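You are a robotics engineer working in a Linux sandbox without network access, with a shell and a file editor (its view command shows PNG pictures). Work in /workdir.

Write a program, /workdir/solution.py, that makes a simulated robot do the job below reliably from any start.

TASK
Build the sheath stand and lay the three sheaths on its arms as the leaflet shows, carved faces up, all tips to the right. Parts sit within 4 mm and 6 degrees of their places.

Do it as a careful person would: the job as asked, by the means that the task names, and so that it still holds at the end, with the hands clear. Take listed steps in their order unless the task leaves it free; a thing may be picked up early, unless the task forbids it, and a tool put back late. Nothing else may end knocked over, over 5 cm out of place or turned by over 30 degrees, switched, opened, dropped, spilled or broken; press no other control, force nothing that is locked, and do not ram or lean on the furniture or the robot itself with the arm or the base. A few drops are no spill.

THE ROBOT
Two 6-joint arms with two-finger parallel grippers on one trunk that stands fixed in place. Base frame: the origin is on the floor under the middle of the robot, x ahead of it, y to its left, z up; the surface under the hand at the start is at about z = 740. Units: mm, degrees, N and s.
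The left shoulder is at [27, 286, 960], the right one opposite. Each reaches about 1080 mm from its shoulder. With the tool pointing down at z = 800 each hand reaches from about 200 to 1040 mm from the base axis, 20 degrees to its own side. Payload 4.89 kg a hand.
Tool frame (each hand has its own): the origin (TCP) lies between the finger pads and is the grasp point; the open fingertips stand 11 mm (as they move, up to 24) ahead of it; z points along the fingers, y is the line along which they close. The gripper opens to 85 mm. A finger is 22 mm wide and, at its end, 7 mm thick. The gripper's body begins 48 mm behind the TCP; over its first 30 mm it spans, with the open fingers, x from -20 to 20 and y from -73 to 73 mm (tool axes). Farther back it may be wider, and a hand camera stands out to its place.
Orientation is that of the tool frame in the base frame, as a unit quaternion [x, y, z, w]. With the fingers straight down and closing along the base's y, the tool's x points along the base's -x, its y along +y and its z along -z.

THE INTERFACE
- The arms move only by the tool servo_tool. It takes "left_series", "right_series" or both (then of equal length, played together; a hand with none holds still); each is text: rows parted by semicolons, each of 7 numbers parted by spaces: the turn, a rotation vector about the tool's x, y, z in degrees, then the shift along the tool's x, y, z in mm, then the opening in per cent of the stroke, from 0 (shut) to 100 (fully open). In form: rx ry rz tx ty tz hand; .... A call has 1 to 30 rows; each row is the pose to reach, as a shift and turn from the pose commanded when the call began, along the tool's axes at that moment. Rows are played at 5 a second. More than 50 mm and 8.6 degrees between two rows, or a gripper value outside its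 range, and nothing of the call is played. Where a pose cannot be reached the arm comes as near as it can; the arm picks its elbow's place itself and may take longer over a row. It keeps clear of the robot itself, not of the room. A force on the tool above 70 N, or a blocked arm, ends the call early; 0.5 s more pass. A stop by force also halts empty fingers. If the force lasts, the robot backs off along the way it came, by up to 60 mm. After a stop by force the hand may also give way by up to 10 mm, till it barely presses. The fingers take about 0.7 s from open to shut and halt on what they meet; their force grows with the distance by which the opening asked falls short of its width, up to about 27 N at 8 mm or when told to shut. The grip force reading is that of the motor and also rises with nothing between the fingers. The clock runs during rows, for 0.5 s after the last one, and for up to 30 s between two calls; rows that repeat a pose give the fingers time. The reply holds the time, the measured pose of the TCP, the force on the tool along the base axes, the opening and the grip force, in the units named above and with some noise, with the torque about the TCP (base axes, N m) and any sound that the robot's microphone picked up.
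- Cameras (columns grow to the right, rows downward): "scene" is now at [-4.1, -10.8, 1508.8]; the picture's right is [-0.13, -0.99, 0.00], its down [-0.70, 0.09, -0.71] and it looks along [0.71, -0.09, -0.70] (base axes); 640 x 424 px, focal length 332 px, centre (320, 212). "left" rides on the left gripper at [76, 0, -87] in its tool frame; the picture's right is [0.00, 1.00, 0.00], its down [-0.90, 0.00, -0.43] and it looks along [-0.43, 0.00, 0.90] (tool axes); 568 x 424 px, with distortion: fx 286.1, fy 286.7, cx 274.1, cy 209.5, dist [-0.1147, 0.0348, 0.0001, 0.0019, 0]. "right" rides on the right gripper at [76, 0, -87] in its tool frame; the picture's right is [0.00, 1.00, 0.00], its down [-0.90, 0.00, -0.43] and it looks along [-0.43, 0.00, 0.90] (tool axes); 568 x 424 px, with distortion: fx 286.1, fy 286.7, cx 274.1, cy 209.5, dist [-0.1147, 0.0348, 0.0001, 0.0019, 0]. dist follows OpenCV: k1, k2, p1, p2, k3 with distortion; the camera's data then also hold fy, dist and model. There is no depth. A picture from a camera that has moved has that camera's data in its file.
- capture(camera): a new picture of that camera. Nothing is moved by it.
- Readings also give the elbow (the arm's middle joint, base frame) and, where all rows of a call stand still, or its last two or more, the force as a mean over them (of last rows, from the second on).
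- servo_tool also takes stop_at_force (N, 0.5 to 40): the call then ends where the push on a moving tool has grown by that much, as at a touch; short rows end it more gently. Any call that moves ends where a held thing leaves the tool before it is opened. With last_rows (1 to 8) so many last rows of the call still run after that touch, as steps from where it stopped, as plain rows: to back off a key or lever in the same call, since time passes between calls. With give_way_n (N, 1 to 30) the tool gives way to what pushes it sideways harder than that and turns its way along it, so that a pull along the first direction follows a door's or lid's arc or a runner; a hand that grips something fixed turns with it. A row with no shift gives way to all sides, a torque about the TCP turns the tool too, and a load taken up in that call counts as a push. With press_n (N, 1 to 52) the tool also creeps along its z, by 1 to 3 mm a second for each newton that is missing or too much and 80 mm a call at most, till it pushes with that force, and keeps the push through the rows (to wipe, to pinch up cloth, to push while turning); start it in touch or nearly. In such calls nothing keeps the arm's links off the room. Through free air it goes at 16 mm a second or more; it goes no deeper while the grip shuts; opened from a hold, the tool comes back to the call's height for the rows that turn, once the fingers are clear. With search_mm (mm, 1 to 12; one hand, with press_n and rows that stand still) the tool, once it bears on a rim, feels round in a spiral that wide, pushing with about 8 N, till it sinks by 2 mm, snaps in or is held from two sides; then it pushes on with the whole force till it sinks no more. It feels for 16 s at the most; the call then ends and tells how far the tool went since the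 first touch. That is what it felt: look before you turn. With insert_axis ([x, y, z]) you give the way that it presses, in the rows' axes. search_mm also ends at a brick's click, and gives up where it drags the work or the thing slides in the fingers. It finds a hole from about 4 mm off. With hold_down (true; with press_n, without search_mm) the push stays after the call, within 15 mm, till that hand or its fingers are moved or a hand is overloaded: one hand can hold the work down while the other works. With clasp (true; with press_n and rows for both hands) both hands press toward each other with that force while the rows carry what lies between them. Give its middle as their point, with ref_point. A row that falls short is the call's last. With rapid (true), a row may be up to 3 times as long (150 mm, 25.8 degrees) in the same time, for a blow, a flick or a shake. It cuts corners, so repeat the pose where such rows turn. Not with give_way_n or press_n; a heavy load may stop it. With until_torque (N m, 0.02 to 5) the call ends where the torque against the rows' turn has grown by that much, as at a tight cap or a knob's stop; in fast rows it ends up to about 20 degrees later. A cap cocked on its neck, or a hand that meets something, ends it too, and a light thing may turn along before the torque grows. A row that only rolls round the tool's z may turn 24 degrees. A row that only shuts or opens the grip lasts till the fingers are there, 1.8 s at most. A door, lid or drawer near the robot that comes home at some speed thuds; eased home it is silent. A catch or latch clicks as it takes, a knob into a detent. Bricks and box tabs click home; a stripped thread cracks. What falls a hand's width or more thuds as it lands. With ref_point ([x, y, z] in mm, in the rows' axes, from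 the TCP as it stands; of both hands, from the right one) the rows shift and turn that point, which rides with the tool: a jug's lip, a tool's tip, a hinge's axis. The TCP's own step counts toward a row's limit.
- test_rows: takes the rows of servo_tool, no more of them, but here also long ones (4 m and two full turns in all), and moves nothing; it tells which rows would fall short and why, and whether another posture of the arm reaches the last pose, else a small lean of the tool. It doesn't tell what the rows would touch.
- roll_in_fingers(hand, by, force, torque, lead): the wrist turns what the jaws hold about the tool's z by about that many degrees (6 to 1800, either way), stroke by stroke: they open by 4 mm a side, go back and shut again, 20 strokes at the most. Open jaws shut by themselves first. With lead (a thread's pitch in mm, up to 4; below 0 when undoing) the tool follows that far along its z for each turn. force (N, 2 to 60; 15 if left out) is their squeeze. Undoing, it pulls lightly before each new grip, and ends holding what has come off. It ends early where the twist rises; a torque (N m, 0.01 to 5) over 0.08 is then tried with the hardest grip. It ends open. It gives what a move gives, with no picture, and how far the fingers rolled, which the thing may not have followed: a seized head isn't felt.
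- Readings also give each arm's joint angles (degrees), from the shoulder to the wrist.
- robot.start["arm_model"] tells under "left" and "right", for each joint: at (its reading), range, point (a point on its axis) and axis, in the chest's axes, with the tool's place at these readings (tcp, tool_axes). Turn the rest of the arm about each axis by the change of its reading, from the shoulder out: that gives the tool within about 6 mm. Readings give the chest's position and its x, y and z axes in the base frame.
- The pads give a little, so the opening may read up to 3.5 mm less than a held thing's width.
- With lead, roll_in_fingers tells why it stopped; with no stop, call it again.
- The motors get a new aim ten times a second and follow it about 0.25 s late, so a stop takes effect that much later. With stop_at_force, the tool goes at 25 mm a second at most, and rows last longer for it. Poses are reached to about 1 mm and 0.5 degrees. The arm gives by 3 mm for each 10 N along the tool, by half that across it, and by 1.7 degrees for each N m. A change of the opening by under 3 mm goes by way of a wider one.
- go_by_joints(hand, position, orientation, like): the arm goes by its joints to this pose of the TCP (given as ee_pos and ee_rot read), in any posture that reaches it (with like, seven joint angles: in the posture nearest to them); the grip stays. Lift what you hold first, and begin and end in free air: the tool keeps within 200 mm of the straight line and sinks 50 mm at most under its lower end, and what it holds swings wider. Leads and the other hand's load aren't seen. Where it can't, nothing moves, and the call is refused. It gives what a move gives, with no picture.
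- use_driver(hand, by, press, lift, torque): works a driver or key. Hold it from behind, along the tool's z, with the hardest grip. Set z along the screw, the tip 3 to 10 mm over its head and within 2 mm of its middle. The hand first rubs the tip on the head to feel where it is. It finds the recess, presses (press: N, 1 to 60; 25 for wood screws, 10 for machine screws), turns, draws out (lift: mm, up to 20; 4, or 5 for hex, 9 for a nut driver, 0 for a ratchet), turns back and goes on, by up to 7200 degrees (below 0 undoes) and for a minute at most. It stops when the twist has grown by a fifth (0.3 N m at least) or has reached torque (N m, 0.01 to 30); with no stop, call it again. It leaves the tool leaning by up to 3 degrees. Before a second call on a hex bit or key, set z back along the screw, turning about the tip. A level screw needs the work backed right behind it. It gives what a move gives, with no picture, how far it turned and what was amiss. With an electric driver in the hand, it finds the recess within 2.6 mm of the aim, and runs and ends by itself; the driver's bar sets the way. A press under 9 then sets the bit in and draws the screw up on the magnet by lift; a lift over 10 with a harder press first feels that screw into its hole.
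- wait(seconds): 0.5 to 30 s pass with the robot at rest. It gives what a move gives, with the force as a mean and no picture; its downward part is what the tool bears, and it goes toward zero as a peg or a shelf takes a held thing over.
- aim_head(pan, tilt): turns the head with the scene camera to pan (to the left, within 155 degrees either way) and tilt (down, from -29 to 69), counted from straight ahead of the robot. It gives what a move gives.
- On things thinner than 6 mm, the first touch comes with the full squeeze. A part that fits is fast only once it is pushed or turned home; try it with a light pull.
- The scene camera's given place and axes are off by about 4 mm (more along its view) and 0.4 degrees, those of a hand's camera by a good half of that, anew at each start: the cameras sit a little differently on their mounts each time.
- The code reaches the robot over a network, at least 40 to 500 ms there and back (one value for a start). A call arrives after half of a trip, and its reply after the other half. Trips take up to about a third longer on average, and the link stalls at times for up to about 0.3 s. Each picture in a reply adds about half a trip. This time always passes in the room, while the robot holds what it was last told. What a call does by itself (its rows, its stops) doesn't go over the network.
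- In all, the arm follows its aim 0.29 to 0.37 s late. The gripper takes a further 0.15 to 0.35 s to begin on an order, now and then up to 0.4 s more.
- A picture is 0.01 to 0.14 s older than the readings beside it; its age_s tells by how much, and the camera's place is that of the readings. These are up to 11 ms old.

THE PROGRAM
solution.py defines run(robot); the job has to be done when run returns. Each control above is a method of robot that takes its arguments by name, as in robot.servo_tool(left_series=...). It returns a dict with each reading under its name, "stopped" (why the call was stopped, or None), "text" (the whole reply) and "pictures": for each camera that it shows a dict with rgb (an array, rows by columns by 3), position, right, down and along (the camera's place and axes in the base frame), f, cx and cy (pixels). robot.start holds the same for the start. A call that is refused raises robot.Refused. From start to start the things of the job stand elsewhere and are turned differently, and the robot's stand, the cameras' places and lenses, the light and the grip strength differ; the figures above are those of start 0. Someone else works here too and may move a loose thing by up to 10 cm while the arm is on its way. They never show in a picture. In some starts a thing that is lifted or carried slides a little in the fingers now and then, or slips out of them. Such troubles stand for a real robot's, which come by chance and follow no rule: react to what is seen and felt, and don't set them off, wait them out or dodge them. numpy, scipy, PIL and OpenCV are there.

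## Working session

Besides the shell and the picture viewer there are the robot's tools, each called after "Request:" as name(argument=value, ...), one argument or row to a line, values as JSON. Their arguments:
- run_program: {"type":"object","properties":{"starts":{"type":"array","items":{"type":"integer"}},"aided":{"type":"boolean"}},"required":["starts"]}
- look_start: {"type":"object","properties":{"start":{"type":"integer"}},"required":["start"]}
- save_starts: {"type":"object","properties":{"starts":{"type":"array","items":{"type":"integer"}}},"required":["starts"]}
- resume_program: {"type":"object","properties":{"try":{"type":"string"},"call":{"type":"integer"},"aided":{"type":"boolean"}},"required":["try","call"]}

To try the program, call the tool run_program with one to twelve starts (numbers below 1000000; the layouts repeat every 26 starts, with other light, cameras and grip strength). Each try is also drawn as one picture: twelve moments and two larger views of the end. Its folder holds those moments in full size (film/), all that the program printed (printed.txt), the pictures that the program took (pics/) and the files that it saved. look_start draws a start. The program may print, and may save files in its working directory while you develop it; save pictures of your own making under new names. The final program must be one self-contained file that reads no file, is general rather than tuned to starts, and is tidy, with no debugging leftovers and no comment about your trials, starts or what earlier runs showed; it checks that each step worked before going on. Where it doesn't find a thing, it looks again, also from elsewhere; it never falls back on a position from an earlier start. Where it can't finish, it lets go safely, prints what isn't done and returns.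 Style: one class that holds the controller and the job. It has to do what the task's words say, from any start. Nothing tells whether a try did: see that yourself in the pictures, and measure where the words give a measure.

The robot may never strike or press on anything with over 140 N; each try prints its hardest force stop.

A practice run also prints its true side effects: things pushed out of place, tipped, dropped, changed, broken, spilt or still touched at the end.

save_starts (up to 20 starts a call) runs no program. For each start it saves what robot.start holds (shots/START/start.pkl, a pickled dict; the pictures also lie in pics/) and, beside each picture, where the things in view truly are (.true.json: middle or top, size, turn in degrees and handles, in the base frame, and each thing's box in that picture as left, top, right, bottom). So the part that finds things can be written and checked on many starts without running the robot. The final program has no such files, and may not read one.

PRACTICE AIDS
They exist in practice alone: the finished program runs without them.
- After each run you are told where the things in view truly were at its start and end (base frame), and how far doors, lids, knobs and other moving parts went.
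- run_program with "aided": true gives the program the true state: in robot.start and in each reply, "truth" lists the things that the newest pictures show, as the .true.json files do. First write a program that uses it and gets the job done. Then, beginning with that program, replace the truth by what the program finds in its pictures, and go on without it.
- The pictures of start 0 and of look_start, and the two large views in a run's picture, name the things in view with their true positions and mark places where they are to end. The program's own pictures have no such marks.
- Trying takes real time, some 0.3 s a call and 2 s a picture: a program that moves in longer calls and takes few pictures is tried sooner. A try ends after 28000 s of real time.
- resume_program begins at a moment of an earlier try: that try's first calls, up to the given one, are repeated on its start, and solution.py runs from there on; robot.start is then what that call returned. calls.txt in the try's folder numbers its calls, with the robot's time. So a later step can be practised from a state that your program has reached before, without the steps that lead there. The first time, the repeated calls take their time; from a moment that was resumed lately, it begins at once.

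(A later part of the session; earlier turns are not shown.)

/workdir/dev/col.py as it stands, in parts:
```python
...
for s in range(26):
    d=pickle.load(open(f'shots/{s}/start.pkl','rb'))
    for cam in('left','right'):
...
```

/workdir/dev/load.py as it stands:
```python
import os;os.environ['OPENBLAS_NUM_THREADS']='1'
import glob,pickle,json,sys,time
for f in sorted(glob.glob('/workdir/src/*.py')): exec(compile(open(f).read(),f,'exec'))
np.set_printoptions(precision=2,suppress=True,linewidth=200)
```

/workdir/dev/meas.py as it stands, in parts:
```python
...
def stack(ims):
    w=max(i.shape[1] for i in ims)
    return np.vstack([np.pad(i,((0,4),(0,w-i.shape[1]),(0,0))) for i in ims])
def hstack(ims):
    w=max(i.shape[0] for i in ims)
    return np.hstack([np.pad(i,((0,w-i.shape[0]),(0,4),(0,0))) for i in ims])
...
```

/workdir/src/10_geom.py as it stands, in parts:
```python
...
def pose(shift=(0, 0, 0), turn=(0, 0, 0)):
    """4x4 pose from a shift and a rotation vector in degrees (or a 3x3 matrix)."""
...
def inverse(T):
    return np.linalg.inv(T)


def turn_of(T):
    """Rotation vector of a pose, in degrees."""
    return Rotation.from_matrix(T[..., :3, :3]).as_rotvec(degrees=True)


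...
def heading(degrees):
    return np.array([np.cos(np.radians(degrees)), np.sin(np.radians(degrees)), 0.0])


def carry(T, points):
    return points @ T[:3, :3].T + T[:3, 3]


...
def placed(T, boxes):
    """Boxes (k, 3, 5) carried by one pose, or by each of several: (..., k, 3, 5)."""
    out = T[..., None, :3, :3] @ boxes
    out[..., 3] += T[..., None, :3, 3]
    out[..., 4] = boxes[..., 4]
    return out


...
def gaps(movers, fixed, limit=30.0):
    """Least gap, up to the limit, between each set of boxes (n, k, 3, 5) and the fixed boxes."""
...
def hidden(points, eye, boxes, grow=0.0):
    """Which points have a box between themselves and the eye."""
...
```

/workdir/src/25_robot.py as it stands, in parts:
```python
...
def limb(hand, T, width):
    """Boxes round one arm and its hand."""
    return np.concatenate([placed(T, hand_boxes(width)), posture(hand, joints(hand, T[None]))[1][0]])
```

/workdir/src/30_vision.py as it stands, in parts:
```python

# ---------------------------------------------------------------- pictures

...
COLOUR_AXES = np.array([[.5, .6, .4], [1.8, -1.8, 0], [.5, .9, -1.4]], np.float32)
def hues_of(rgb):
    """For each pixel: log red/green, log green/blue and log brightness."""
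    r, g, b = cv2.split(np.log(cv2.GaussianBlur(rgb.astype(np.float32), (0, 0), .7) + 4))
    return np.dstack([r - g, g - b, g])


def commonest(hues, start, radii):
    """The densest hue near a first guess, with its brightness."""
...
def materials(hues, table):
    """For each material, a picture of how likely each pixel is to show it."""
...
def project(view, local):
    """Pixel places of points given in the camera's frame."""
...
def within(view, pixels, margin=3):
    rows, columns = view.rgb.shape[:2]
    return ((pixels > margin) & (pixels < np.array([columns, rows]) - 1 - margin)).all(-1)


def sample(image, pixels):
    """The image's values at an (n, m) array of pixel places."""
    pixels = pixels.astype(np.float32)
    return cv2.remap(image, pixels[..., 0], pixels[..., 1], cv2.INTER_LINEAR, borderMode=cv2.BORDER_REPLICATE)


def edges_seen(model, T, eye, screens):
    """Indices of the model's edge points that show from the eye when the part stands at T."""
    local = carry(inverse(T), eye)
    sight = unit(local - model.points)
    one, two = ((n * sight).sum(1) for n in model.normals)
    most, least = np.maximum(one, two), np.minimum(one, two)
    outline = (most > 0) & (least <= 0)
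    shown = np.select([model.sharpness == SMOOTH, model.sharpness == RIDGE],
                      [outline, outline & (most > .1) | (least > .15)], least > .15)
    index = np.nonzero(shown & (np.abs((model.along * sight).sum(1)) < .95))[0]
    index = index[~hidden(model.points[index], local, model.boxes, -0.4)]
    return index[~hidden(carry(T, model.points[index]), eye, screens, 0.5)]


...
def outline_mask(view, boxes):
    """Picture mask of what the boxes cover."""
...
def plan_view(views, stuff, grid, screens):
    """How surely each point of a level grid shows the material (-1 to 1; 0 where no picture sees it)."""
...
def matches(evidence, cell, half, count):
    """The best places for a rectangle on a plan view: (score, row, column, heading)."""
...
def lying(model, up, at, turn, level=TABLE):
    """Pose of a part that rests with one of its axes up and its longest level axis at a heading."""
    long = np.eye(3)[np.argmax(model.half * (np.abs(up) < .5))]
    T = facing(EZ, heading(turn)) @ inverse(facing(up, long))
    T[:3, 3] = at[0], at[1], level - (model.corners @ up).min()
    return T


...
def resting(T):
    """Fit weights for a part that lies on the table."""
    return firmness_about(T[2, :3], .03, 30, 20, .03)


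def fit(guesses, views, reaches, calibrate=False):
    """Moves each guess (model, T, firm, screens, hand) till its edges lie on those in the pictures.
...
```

```bash
cd /workdir && sed -i 's/hidden(model.points\[index\], local, model.boxes, -0.4)/hidden(model.points[index], local, model.core, -0.4)/' src/30_vision.py && cat >> src/30_vision.py <<'E'


def make_view(picture, hand, mount, table, tools, body):
    """A picture made ready for fitting; its table hue is found anew, starting from the given one."""
    axes = Rotation.from_matrix(np.column_stack([picture[k] for k in ("right", "down", "along")])).as_matrix()
    view = Record(hand=hand, rgb=picture["rgb"], T=pose(picture["position"], axes) @ mount, tools=tools, body=body,
                  fx=picture["f"], fy=picture.get("fy", picture["f"]), cx=picture["cx"], cy=picture["cy"],
                  dist=picture.get("dist", np.zeros(5)))
    view.soft = cv2.GaussianBlur(view.rgb.astype(np.float32), (0, 0), .6) @ COLOUR_AXES.T
    view.own = outline_mask(view, body)
    hues = hues_of(view.rgb)
    view.table = np.median(hues[view.own == 0], axis=0) if table is None else table
    view.table = commonest(hues[view.own == 0][::7], view.table, (.1, .06, .04, .03)[2 * (table is not None):])
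    view.stuff = materials(hues, view.table)
    return view


def level_grid(x, y, cell, level=TABLE):
    return np.stack(np.meshgrid(np.arange(*x, cell), np.arange(*y, cell), [level], indexing="ij"), -1)[:, :, 0]


def find_leaflet(views):
    """Pose of the middle of the leaflet's lower edge, with x leading away behind it, or None."""
    grid = level_grid((850, 1300), (-600, 600), 3.0)
    paper = cv2.blur(plan_view(views, "paper", grid, np.zeros((0, 3, 5))), (5, 3)) > 0
    rows = paper.argmax(0)
    edge = grid[rows, np.arange(len(rows))][paper.any(0)]
    best, found = 40, None
    for turn in np.arange(-30, 31, .5):
        away = edge @ heading(turn)
        on_line = np.abs(away - away[:, None]) < 3
        if len(edge) and on_line.sum(1).max() > best:
            points = edge[on_line[on_line.sum(1).argmax()]]
            best, found = len(points), pose(np.percentile(points, (2, 98), axis=0).mean(0), EZ * turn)
    return found


def find_lying(model, views, screens, wanted, region=((520, 1200), (-720, 720))):
    """Guesses for parts of one kind that lie on the table, the best first; screens hide what is known."""
    guesses, cell = [], 2.0 if model.half.max() < 50 else 3.0
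    for axis in dict.fromkeys(np.abs(up).argmax() for up in model.rests):
        grid = level_grid(*region, cell, TABLE + 1.2 * model.half[axis])
        half = np.sort(np.delete(model.half, axis))[::-1]
        for score, row, column, turn in matches(plan_view(views, model.stuff, grid, screens), cell, half, wanted + 2):
            if score < .2:
                break
            at = grid[row, column]
            nearest = sorted(views, key=lambda view: -sight_of(view, at))[:3]
            ways = [lying(model, up, at, turn + flip) for up in model.rests if up[axis] for flip in (0, 180)]
            ways = [Record(model=model, T=T, firm=resting(T), screens=screens, hand=None) for T in ways]
            fit(ways, nearest, (9, 6, 4, 3, 2, 2))
            guesses += ways
    chosen = []
    for guess in sorted(guesses, key=lambda guess: -guess.score):
        taken = [placed(other.T, model.boxes) for other in chosen] + [screens]
        if gaps(placed(guess.T, model.boxes)[None], np.concatenate(taken))[0] > -3:
            chosen.append(guess)
    return chosen


def sight_of(view, point):
    """How well a view shows a point: 0 if not at all, more from nearer and nearer the picture's middle."""
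    local = carry(inverse(view.T), point)
    shown = within(view, project(view, local), 15) and not hidden(point[None], view.T[:3, 3], view.body)[0]
    return shown * max(local[2], 0) ** 2 / np.linalg.norm(local) ** 3
E
cat > dev/det.py <<'E'
exec(open('dev/load.py').read())
def views_of(f):
    L=pickle.load(open(f,'rb'));V=[];tab={};truth={}
    for i,l in enumerate(L[:8]):
        c=l[1];h=HANDS[i%2]
        C=pose(c['position'],Rotation.from_matrix(np.column_stack([c['right'],c['down'],c['along']])).as_matrix())
        T=C@inverse(CAMERA)
        V.append((c,h,T))
        for t in l[2]: truth[(t['name'],tuple(t['centre']))]=t
    out=[]
    for i,(c,h,T) in enumerate(V):
        tools={h:T}
        if i<6: tools[HANDS[1-i%2]]=V[i^1][2]
        v=make_view(c,h,np.eye(4),tab.get(h),tools,np.concatenate([limb(k,tools[k],85) for k in tools]));tab[h]=v.table;out.append(v)
    return out,list(truth.values())
if __name__=='__main__':
  for f in sorted(glob.glob('runs/007*/log.pkl')):
    V,truth=views_of(f);print(f);t0=time.time()
    Lf=find_leaflet(V);print('leaflet',Lf[:3,3],turn_of(Lf),[(t['centre'],t['yaw']) for t in truth if 'leaf' in t['name']],time.time()-t0)
    screens=np.array([box((-3,8),(-215,215),(0,300),Lf@pose(turn=EY*27))]);G=[]
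    for name,n in (('base',1),('dark sheath',1),('red sheath',1),('pale sheath',1),('upright',2),('rail',1),('arm',6),('finial',2)):
        t0=time.time();g=find_lying(KIT[name],V,screens,n)
        for k,x in enumerate(g[:n+1]):
            tt=min([t for t in truth if name.split()[0] in t['name'].split()],key=lambda t:np.linalg.norm(x.T[:3,3]-t['centre']))
            yaw=np.degrees(np.arctan2(x.T[1,0],x.T[0,0]))
            print(' ','*' if k>=n else ' ',name,'%.2f %.0f'%(x.score,x.seen),(x.T[:3,3]-tt['centre']).round(1),'up',x.T[2,:3].round(),'dyaw %.1f'%((yaw-tt['yaw']+180)%360-180),'%.1fs'%(time.time()-t0))
        G+=g[:n];screens=np.concatenate([screens]+[placed(x.T,x.model.boxes) for x in g[:n]])
    for x in G: x.screens=np.concatenate([placed(y.T,y.model.boxes) for y in G if y is not x])
    t0=time.time();m=fit(G,V,(4,3,3,2,2),True);print(time.time()-t0,{h:(T[:3,3],turn_of(T)) for h,T in m.items()},[round(x.score,2) for x in G])
E
python3 dev/det.py 2>&1 | cut -c1-260 | head -130
```

```text
runs/007_start0/log.pkl
leaflet [1075.39  -82.5   740.  ] [0.  0.  0.5] [([1167.0, -77.0, 873.0], -90.0)] 0.17387866973876953
    base 0.65 701 [ 0.5 -3.3 -0. ] up [0. 0. 1.] dyaw 0.0 1.4s
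  * base 0.16 720 [-157.2  241.4   -0. ] up [ 0. -0.  1.] dyaw 174.6 1.4s
    dark sheath 0.72 359 [-0.4 -2.2 -0. ] up [-0.  0.  1.] dyaw 0.0 1.6s
    red sheath 0.62 597 [-0.6 -0.4 -0. ] up [ 0. -0.  1.] dyaw 0.1 1.4s
    pale sheath 0.45 516 [ 0.4 -0.5  0. ] up [ 0. -0.  1.] dyaw 0.5 1.8s
    upright 0.48 927 [-5.3 -3.7 -0. ] up [1. 0. 0.] dyaw 65.6 6.4s
    upright 0.46 761 [-4.1 -3.3 -0. ] up [-1.  0. -0.] dyaw 76.4 6.4s
    rail 0.46 588 [-0.2 -4.9 -0. ] up [-0. -0.  1.] dyaw -0.2 3.6s
    arm 0.69 401 [ 0.9 -1.6  0.5] up [ 0. -0.  1.] dyaw -0.4 7.5s
    arm 0.66 516 [ 1.2 -1.4  0.5] up [-0.  0.  1.] dyaw -0.4 7.5s
    arm 0.61 400 [ 1.6 -2.7  0.5] up [0. 0. 1.] dyaw -1.2 7.5s
    arm 0.60 451 [-1.6 -3.   0.5] up [ 0. -0.  1.] dyaw -0.7 7.5s
    arm 0.44 396 [ 2.5 -1.2  0.5] up [ 0. -0.  1.] dyaw 1.1 7.5s
    arm 0.44 457 [ 1.6  1.9 -6. ] up [-1. -0.  0.] dyaw -90.5 7.5s
    finial 0.41 197 [-3.4 -3.4 -0.5] up [0. 0. 1.] dyaw 6.6 2.2s
    finial 0.34 189 [ 0.  -2.6 -0.5] up [ 0. -0.  1.] dyaw -127.7 2.2s
3.33097767829895 {'left': (array([0.89, 1.52, 1.23]), array([-0.04,  0.  , -0.06])), 'right': (array([ 0.32,  0.21, -2.68]), array([ 0.01,  0.13, -0.11]))} [np.float64(0.7), np.float64(0.73), np.float64(0.73), np.float64(0.62), np.float64(0.6), np.float64(0.66
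runs/007_start1/log.pkl
leaflet [1153.6 -207.   740. ] [ 0.  0. -8.] [] 0.17380952835083008
    base 0.51 753 [ 5.5 -1.   0. ] up [-0. -0.  1.] dyaw 0.2 1.4s
  * base 0.18 577 [-155.6  245.3    0. ] up [ 0. -0.  1.] dyaw -104.2 1.4s
    dark sheath 0.69 400 [ 3.7 -4.   0. ] up [-0. -0. -1.] dyaw -0.0 1.1s
    red sheath 0.55 582 [ 2.6 -3.8  0. ] up [ 0. -0.  1.] dyaw -0.7 1.8s
    pale sheath 0.43 485 [ 3.3 -1.7  0. ] up [ 0. -0.  1.] dyaw 2.2 2.0s
    upright 0.50 705 [-2.4 -3.  -0. ] up [-1. -0. -0.] dyaw 102.8 5.9s
    upright 0.47 719 [-2.8 -0.6  0. ] up [1. 0. 0.] dyaw 94.1 5.9s
  * upright 0.25 721 [ 11.4 139.3  17. ] up [0. 1. 0.] dyaw -50.6 5.9s
    rail 0.33 679 [ 0.3 -4.9  0. ] up [ 0. -0.  1.] dyaw 179.3 3.7s
  * rail 0.26 353 [210.5 289.1   0. ] up [ 0. -0.  1.] dyaw 59.2 3.7s
    arm 0.54 462 [1.6 0.2 0.5] up [ 0. -0.  1.] dyaw -3.0 6.8s
    arm 0.50 482 [-0.  -2.5  0.5] up [0. 0. 1.] dyaw 0.2 6.8s
    arm 0.48 389 [ 0.4 -4.1 -6. ] up [ 1. -0. -0.] dyaw -9.7 6.8s
    arm 0.47 315 [ 1.9 -1.8  0.5] up [-0. -0.  1.] dyaw -2.2 6.8s
    arm 0.46 481 [ 0.9 -2.2  0.5] up [0. 0. 1.] dyaw 1.0 6.8s
    arm 0.44 503 [ 1.  -2.7  0.5] up [-0. -0.  1.] dyaw -1.8 6.8s
    finial 0.58 197 [-0.9 -2.1 -0.5] up [0. 0. 1.] dyaw -39.4 2.2s
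    finial 0.42 209 [-2.2 -3.5 -0.5] up [-0.  0.  1.] dyaw -149.0 2.2s
3.28147029876709 {'left': (array([ 0.71, -1.1 , -1.28]), array([0.03, 0.29, 0.17])), 'right': (array([ 0.05, -1.09,  0.57]), array([ 0.08,  0.15, -0.  ]))} [np.float64(0.78), np.float64(0.69), np.float64(0.64), np.float64(0.56), np.float64(0.72), np.float64(0.
runs/007_start10/log.pkl
leaflet [1064.5   99.   740. ] [ 0.   0.  -0.5] [([1159.0, 100.0, 873.0], -90.0)] 0.19557762145996094
    base 0.39 813 [ 0.3 -1.8 -0. ] up [ 0. -0.  1.] dyaw -0.2 1.3s
  * base 0.17 465 [-160.2  277.4   -0. ] up [-0. -0.  1.] dyaw 125.8 1.3s
    dark sheath 0.25 539 [ 0.7 -3.4  0. ] up [-0.  0. -1.] dyaw 2.4 1.0s
    red sheath 0.34 603 [-1.2 -5.6 -0. ] up [-0. -0. -1.] dyaw -0.3 1.6s
    pale sheath 0.37 563 [-2.1 -2.5 -0. ] up [-0.  0. -1.] dyaw 0.0 1.8s
    upright 0.51 324 [-1.8  0.4  0. ] up [ 1. -0.  0.] dyaw 118.1 5.4s
    upright 0.44 782 [-0.4 -1.2 -0. ] up [-1. -0.  0.] dyaw -107.3 5.4s
    rail 0.43 593 [-0.1 -1.5 -0. ] up [-0.  0.  1.] dyaw -179.5 3.3s
    arm 0.57 334 [-2.7  0.7  0.5] up [0. 0. 1.] dyaw 0.3 7.0s
    arm 0.48 399 [-1.6 -1.1  0.5] up [-0.  0.  1.] dyaw -0.4 7.0s
    arm 0.47 345 [-1.  -7.2  0.5] up [-0.  0.  1.] dyaw -0.2 7.0s
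    arm 0.47 494 [-3.8 -4.5 -6. ] up [-1. -0.  0.] dyaw -43.6 7.0s
    arm 0.46 437 [-1.9 -2.1 -6. ] up [1. 0. 0.] dyaw -25.7 7.0s
    arm 0.46 496 [-2.3 -0.9  0.5] up [0. 0. 1.] dyaw -0.8 7.0s
    finial 0.69 74 [-2.9 -0.3 -0.5] up [0. 0. 1.] dyaw 79.5 2.2s
    finial 0.62 132 [-2.  -0.7 -0.5] up [ 0. -0.  1.] dyaw 155.0 2.2s
3.359517812728882 {'left': (array([-0.14, -0.06, -1.74]), array([-0.27,  0.14, -0.02])), 'right': (array([ 3.91, -3.  , -1.64]), array([-0.56, -0.34, -0.29]))} [np.float64(0.53), np.float64(0.37), np.float64(0.38), np.float64(0.47), np.float64(0.72), np.float6
runs/007_start12/log.pkl
leaflet [1064.86    9.    740.  ] [0.  0.  0.5] [([1156.0, 9.0, 873.0], -90.0)] 0.11539959907531738
    base 0.73 703 [-1.3  1.1 -0. ] up [-0. -0.  1.] dyaw 0.2 1.4s
  * base 0.19 718 [-201.4  249.5   -0. ] up [0. 0. 1.] dyaw -94.3 1.4s
    dark sheath 0.53 584 [ 1.2  1.6 -0. ] up [ 0. -0.  1.] dyaw -0.1 1.0s
    red sheath 0.55 567 [0.3 0.2 0. ] up [ 0. -0. -1.] dyaw 0.7 1.7s
    pale sheath 0.36 562 [6.7 1.4 0. ] up [-0. -0. -1.] dyaw 0.1 1.7s
    upright 0.59 779 [-0.1 -0.2 -0. ] up [ 1. -0.  0.] dyaw 129.0 5.2s
    upright 0.56 892 [-0.4 -0.1 -0. ] up [-1. -0. -0.] dyaw 89.0 5.2s
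  * upright 0.12 352 [-7.5 75.2 17. ] up [ 0. -1. -0.] dyaw 3.2 5.2s
    rail 0.65 402 [-1.3 -0.9 -0. ] up [-0.  0.  1.] dyaw 179.9 3.5s
    arm 0.75 441 [-0.7  1.3  0.5] up [-0. -0.  1.] dyaw 0.2 6.7s
    arm 0.73 385 [-0.3  0.6  0.5] up [ 0. -0.  1.] dyaw 0.5 6.7s
    arm 0.72 411 [1.  0.9 0.5] up [0. 0. 1.] dyaw 0.5 6.7s
    arm 0.66 423 [0.1 0.9 0.5] up [-0.  0.  1.] dyaw -0.6 6.7s
    arm 0.63 288 [-0.6  2.3  0.5] up [0. 0. 1.] dyaw -0.8 6.7s
    arm 0.51 421 [ 1.2 -0.3  0.5] up [0. 0. 1.] dyaw 1.4 6.7s
    finial 0.59 136 [-0.  -2.2 -0.5] up [ 0. -0.  1.] dyaw 22.0 2.3s
    finial 0.55 199 [-1.5 -0.7 -0.5] up [0. 0. 1.] dyaw -107.0 2.3s
3.345722198486328 {'left': (array([ 0.1 ,  1.42, -3.06]), array([ 0.01, -0.  ,  0.08])), 'right': (array([-0.51, -0.76, -1.16]), array([-0.04, -0.15, -0.01]))} [np.float64(0.87), np.float64(0.62), np.float64(0.73), np.float64(0.53), np.float64(0.86), np.float6
runs/007_start25/log.pkl
leaflet [1085.5  111.   740. ] [ 0.   0.  -6.5] [([1173.0, 98.0, 873.0], -96.0)] 0.13992905616760254
    base 0.61 700 [ 1.8 -0.5  0. ] up [0. 0. 1.] dyaw 0.3 1.3s
  * base 0.15 719 [-75.2 251.4  -0. ] up [-0.  0.  1.] dyaw -86.0 1.3s
    dark sheath 0.40 490 [-4.2  0.5 -0. ] up [-0. -0.  1.] dyaw -1.1 1.2s
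    red sheath 0.41 603 [-1.4  0.1 -0. ] up [0. 0. 1.] dyaw -0.6 1.7s
    pale sheath 0.40 564 [-1.3  0.  -0. ] up [-0. -0. -1.] dyaw -0.1 1.9s
    upright 0.42 737 [ 2.  -0.5  0. ] up [ 1.  0. -0.] dyaw -45.4 5.9s
    upright 0.40 795 [1.  1.3 0. ] up [-1. -0. -0.] dyaw 101.6 5.9s
  * upright 0.21 795 [228.1  49.4  17. ] up [ 0.  1. -0.] dyaw 164.3 5.9s
    rail 0.64 741 [3.5 0.4 0. ] up [ 0. -0.  1.] dyaw -0.3 3.8s
    arm 0.76 389 [ 0.8 -1.3  0.5] up [ 0. -0.  1.] dyaw -0.3 7.6s
    arm 0.64 416 [ 0.  -0.8  0.5] up [-0.  0.  1.] dyaw -1.3 7.6s
    arm 0.60 455 [ 1.3 -0.1  0.5] up [-0. -0.  1.] dyaw 0.6 7.6s
    arm 0.52 371 [-0.7 -0.6  0.5] up [ 0. -0.  1.] dyaw 0.3 7.6s
    arm 0.46 488 [-0.5  3.3  0.5] up [-0.  0.  1.] dyaw 0.0 7.6s
    arm 0.42 370 [-0.2 -0.7 -6. ] up [-1. -0.  0.] dyaw 143.8 7.6s
    finial 0.53 186 [ 0.8  1.7 -4. ] up [ 1. -0.  0.] dyaw -115.1 2.4s
    finial 0.53 170 [ 1.3  1.1 -4. ] up [ 1. -0. -0.] dyaw 59.1 2.4s
3.060699701309204 {'left': (array([-0.07,  0.1 ,  1.33]), array([0.22, 0.02, 0.03])), 'right': (array([ 0.83,  0.08, -1.6 ]), array([-0.31, -0.02, -0.27]))} [np.float64(0.8), np.float64(0.51), np.float64(0.71), np.float64(0.61), np.float64(0.5), np.float64(0.5
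runs/007_start6/log.pkl
leaflet [1123.   93.  740.] [0.  0.  0.5] [([1212.0, 93.0, 873.0], -90.0)] 0.1359400749206543
    base 0.66 739 [-2.5  0.6 -0. ] up [-0.  0.  1.] dyaw -0.3 1.1s
    dark sheath 0.51 609 [1.  0.1 0. ] up [-0. -0.  1.] dyaw -0.8 0.9s
    red sheath 0.64 590 [0.6 0.2 0. ] up [0. 0. 1.] dyaw -0.3 1.3s
    pale sheath 0.47 547 [8.7 2.5 0. ] up [ 0. -0.  1.] dyaw -0.1 1.8s
    upright 0.55 614 [-1.5  0.1 -0. ] up [1. 0. 0.] dyaw 90.4 5.5s
    upright 0.48 821 [-1.3  0.2 -0. ] up [-1.  0. -0.] dyaw 69.7 5.5s
  * upright 0.16 427 [-42.5 136.6  17. ] up [0. 1. 0.] dyaw -7.0 5.5s
    rail 0.85 453 [-1.3 -1.  -0. ] up [0. 0. 1.] dyaw 179.7 3.3s
  * rail 0.44 448 [  0.5 -13.6  -0. ] up [-0.  0.  1.] dyaw 179.7 3.3s
    arm 0.71 332 [-1.2  1.9  0.5] up [0. 0. 1.] dyaw -0.1 7.0s
    arm 0.61 389 [0.  2.2 0.5] up [0. 0. 1.] dyaw -0.6 7.0s
    arm 0.58 425 [-0.5  1.4  0.5] up [0. 0. 1.] dyaw 0.0 7.0s
    arm 0.57 469 [-0.4  1.6  0.5] up [-0.  0.  1.] dyaw 0.6 7.0s
    arm 0.57 396 [-0.9  1.5  0.5] up [0. 0. 1.] dyaw -0.4 7.0s
    arm 0.41 516 [-0.8  1.9  0.5] up [-0.  0.  1.] dyaw -3.4 7.0s
    finial 0.72 194 [-0.8 -0.4 -0.5] up [ 0. -0.  1.] dyaw 61.0 2.4s
    finial 0.49 201 [-0.  -0.9 -0.5] up [ 0. -0.  1.] dyaw -153.6 2.4s
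3.061323404312134 {'left': (array([-0.36,  0.69, -2.21]), array([-0.17,  0.06, -0.06])), 'right': (array([ 1.16, -0.63,  2.87]), array([ 0.06, -0.  , -0.08]))} [np.float64(0.88), np.float64(0.59), np.float64(0.77), np.float64(0.54), np.float64(0.82), np.float6
```

```bash
cd /workdir && cat > dev/t.py <<'E'
exec(open('dev/det.py').read().split("if __name__")[0])
import copy
out=[]
for f in sorted(glob.glob('runs/007*/log.pkl')):
    V,truth=views_of(f);print(f)
    Lf=find_leaflet(V)
    screens=np.array([box((-3,8),(-215,215),(0,300),Lf@pose(turn=EY*27))]);G=[]
    for name,n in (('base',1),('dark sheath',1),('red sheath',1),('pale sheath',1),('upright',2),('rail',1),('arm',6),('finial',2)):
        m=copy.copy(KIT[name]);m.rests=m.rests[:2 if name=='upright' else 1]
        g=find_lying(m,V,screens,n)[:n]
        for x in g:x.name=name
        G+=g;screens=np.concatenate([screens]+[placed(x.T,x.model.boxes) for x in g[:n]])
    for x in G: x.screens=np.concatenate([placed(y.T,y.model.boxes) for y in G if y is not x])
    m=fit(G,V,(8,8,6,6,4,4,3,3,2,2),True);print({h:(T[:3,3],turn_of(T)) for h,T in m.items()})
    s=''
    for x in G:
        tt=min([t for t in truth if x.name.split()[0] in t['name'].split()],key=lambda t:np.linalg.norm(x.T[:3,3]-t['centre']))
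        s+=' %s %.2f (%.1f %.1f)'%(x.name[:3],x.score,*(x.T[:3,3]-tt['centre'])[:2])
    print(s)
    for v in V: v.T=v.T@m[v.hand]
    pickle.dump((G,Lf,m),open(f.replace('log.pkl','G.pkl'),'wb'))
    if 'start1/' in f or 'start10/' in f:
        for v in V[2:4]+V[5:6]:
            im=np.ascontiguousarray(v.rgb[:,:,::-1])
            for x in G:
                i=edges_seen(x.model,x.T,v.T[:3,3],np.concatenate([x.screens,v.body]))
                for p in project(v,carry(inverse(v.T)@x.T,x.model.points[i])): cv2.circle(im,(int(round(p[0])),int(round(p[1]))),0,(0,255,0))
            mk=outline_mask(v,screens[:1]);im[cv2.morphologyEx(mk,cv2.MORPH_GRADIENT,np.ones((2,2),'u1'))>0]=(255,0,0)
            out.append(im)
cv2.imwrite('v/a.png',np.vstack([np.hstack(out[:3]),np.hstack(out[3:])]))
E
rm -f v/a.png; python3 dev/t.py
```

```text
runs/007_start0/log.pkl
{'left': (array([ 2.3 ,  3.09, -0.58]), array([-0.12,  0.13, -0.07])), 'right': (array([-0.19, -0.12, -3.4 ]), array([-0.04,  0.21,  0.01]))}
 bas 0.87 (-0.6 -0.8) dar 0.72 (-0.6 -2.0) red 0.76 (-1.3 -0.5) pal 0.65 (-0.6 -0.6) upr 0.83 (-0.3 0.4) upr 0.86 (0.3 -0.5) rai 0.81 (0.2 0.3) arm 0.73 (0.1 -1.0) arm 0.76 (0.1 -0.1) arm 0.79 (0.1 -0.4) arm 0.79 (0.4 -0.2) arm 0.70 (-0.8 -0.3) arm 0.80 (0.2 -0.4) fin 0.67 (0.5 -0.6) fin 0.67 (0.2 0.2)
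runs/007_start1/log.pkl
{'left': (array([ 2.54, -0.65, -0.79]), array([0.13, 0.21, 0.11])), 'right': (array([ 0.63, -2.12,  0.28]), array([0.08, 0.2 , 0.  ]))}
 bas 0.89 (0.8 0.2) dar 0.69 (0.1 -0.6) red 0.75 (-0.5 -0.6) pal 0.72 (0.5 0.1) upr 0.85 (1.0 1.0) upr 0.84 (0.7 1.4) rai 0.84 (0.2 0.8) arm 0.79 (0.3 -0.1) arm 0.85 (0.3 0.2) arm 0.69 (0.6 1.0) arm 0.74 (0.9 0.5) arm 0.80 (0.3 0.0) arm 0.76 (0.2 0.1) fin 0.75 (1.7 1.6) fin 0.70 (1.0 0.9)
runs/007_start10/log.pkl
{'left': (array([ 2.42, -0.15, -0.41]), array([-0.34, -0.17, -0.09])), 'right': (array([ 2.73,  0.35, -4.25]), array([-0.23,  0.07,  0.09]))}
 bas 0.82 (-0.5 0.2) dar 0.44 (-0.4 -1.5) red 0.69 (-1.5 0.2) pal 0.61 (-0.2 -0.7) upr 0.75 (0.6 0.6) upr 0.81 (0.4 0.6) rai 0.78 (-0.2 0.4) arm 0.76 (-0.4 0.1) arm 0.81 (0.5 -0.5) arm 0.75 (0.3 -0.4) arm 0.68 (-0.2 -0.2) arm 0.78 (-0.5 -0.0) arm 0.77 (-0.6 0.4) fin 0.68 (-0.5 0.5) fin 0.61 (0.3 0.5)
runs/007_start12/log.pkl
{'left': (array([ 0.14,  1.41, -3.09]), array([ 0.01, -0.01,  0.08])), 'right': (array([-0.51, -0.71, -1.34]), array([-0.03, -0.16, -0.01]))}
 bas 0.87 (-0.0 -0.1) dar 0.62 (1.2 -0.1) red 0.73 (-0.4 -0.5) pal 0.54 (9.5 0.3) upr 0.86 (-0.0 0.1) upr 0.85 (0.1 -0.2) rai 0.78 (-0.6 0.2) arm 0.81 (-0.3 -0.9) arm 0.75 (-0.5 -0.8) arm 0.77 (-0.4 -0.3) arm 0.78 (-0.4 -1.0) arm 0.71 (-0.6 -0.0) arm 0.66 (0.1 -1.0) fin 0.65 (-0.3 -0.0) fin 0.66 (-0.3 0.1)
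runs/007_start25/log.pkl
{'left': (array([-0.78, -2.82,  1.22]), array([ 0.03,  0.07, -0.07])), 'right': (array([ 0.82,  0.12, -1.66]), array([-0.32,  0.02, -0.35]))}
 bas 0.85 (0.0 -0.1) dar 0.52 (-0.6 -1.3) red 0.72 (-1.0 0.2) pal 0.61 (-1.3 0.3) upr 0.79 (0.2 0.5) upr 0.83 (-0.0 0.8) rai 0.74 (-0.6 -0.1) arm 0.78 (-0.6 0.3) arm 0.79 (-0.4 0.4) arm 0.80 (-0.2 0.4) arm 0.74 (-0.5 0.3) arm 0.75 (-1.3 0.1) arm 0.78 (-0.7 -0.0) fin 0.64 (0.2 0.2) fin 0.68 (-0.3 -0.1)
runs/007_start6/log.pkl
{'left': (array([-0.  ,  0.72, -2.23]), array([-0.18,  0.  , -0.08])), 'right': (array([ 1.08, -0.92,  3.39]), array([ 0.03,  0.03, -0.09]))}
 bas 0.90 (0.1 -0.4) dar 0.59 (-0.8 1.1) red 0.78 (0.6 0.1) pal 0.54 (8.1 3.4) upr 0.81 (0.0 0.5) upr 0.83 (0.3 0.6) rai 0.87 (0.2 0.5) arm 0.75 (-0.1 -0.0) arm 0.78 (0.4 0.4) arm 0.76 (-0.4 0.0) arm 0.70 (0.5 0.4) arm 0.72 (-0.1 0.0) arm 0.74 (-0.1 0.2) fin 0.76 (1.5 -0.4) fin 0.55 (0.1 -0.2)
```

View /workdir/v/a.png

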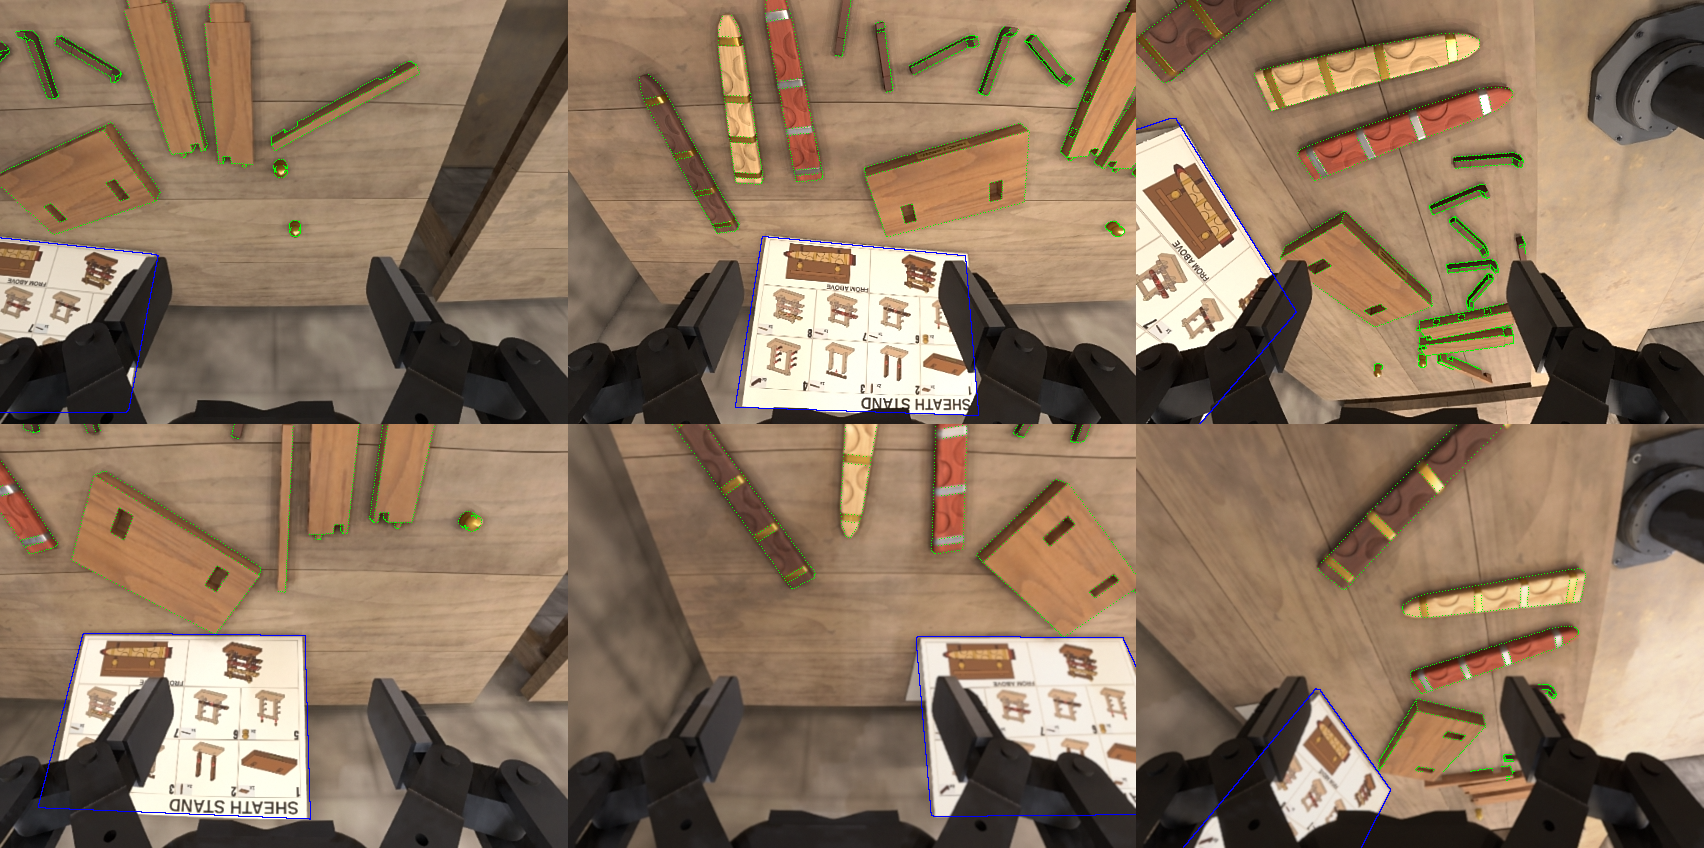

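```bash
cd /workdir && cat > dev/t.py <<'E'
exec(open('dev/det.py').read().split("if __name__")[0])
rows=[]
for f in sorted(glob.glob('runs/007*/log.pkl'))[:4]:
    V,truth=views_of(f);G,Lf,m=pickle.load(open(f.replace('log.pkl','G.pkl'),'rb'))
    for v in V: v.T=v.T@m[v.hand]
    for x in G:
        if 'sheath' not in x.name: continue
        tt=[t for t in truth if x.name.split()[0] in t['name'].split()][0]
        T=pose(tt['centre'],x.T[:3,:3])
        v=max(V,key=lambda v:min(sight_of(v,carry(T,EX*s*120)) for s in(-1,0,1)))
        g=np.stack(np.meshgrid(np.arange(-160,160,.25),np.arange(-28,28,.25),[10]),-1)[:,:,0]
        im=np.ascontiguousarray(sample(v.rgb,project(v,carry(inverse(v.T)@T,g)))[:,:,::-1])
        h=x.model.half[0]
        for s in(.065,.327,.58,.882):
            for d in(-5,5): X=int((h*(2*s-1)+d+160)*4);im[:30,X]=(0,255,0)
        for X in range(-160,160,10): im[-(25 if X%50==0 else 10):,(X+160)*4]=(255,0,0)
        rows.append((x.name,im))
rows.sort(key=lambda r:r[0]);cv2.imwrite('v/a.png',np.vstack([r[1][::2] for r in rows]))
ims=[]
for s in (0,5,8,17):
    c=pickle.load(open(f'shots/{s}/start.pkl','rb'))['pictures']['scene']
    v=Record(T=pose(c['position'],np.column_stack([c['right'],c['down'],c['along']])),fx=c['f'],fy=c['f'],cx=c['cx'],cy=c['cy'],dist=[0]*5)
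    g=level_grid((200,1700),(-1400,100),3.,0.)[::-1,::-1]
    im=np.ascontiguousarray(sample(c['rgb'],project(v,carry(inverse(v.T),g)))[:,:,::-1])
    for y in range(-1300,100,100): X=int((100-y)/3);im[-15:,X]=(0,255,0);cv2.putText(im,str(-y//100),(X-5,480),0,.35,(0,255,0))
    ims.append(im)
cv2.imwrite('v/b.png',np.vstack([np.hstack(ims[:2]),np.hstack(ims[2:])]))
E
rm -f v/a.png v/b.png; python3 dev/t.py
```

```text
(no output)
```

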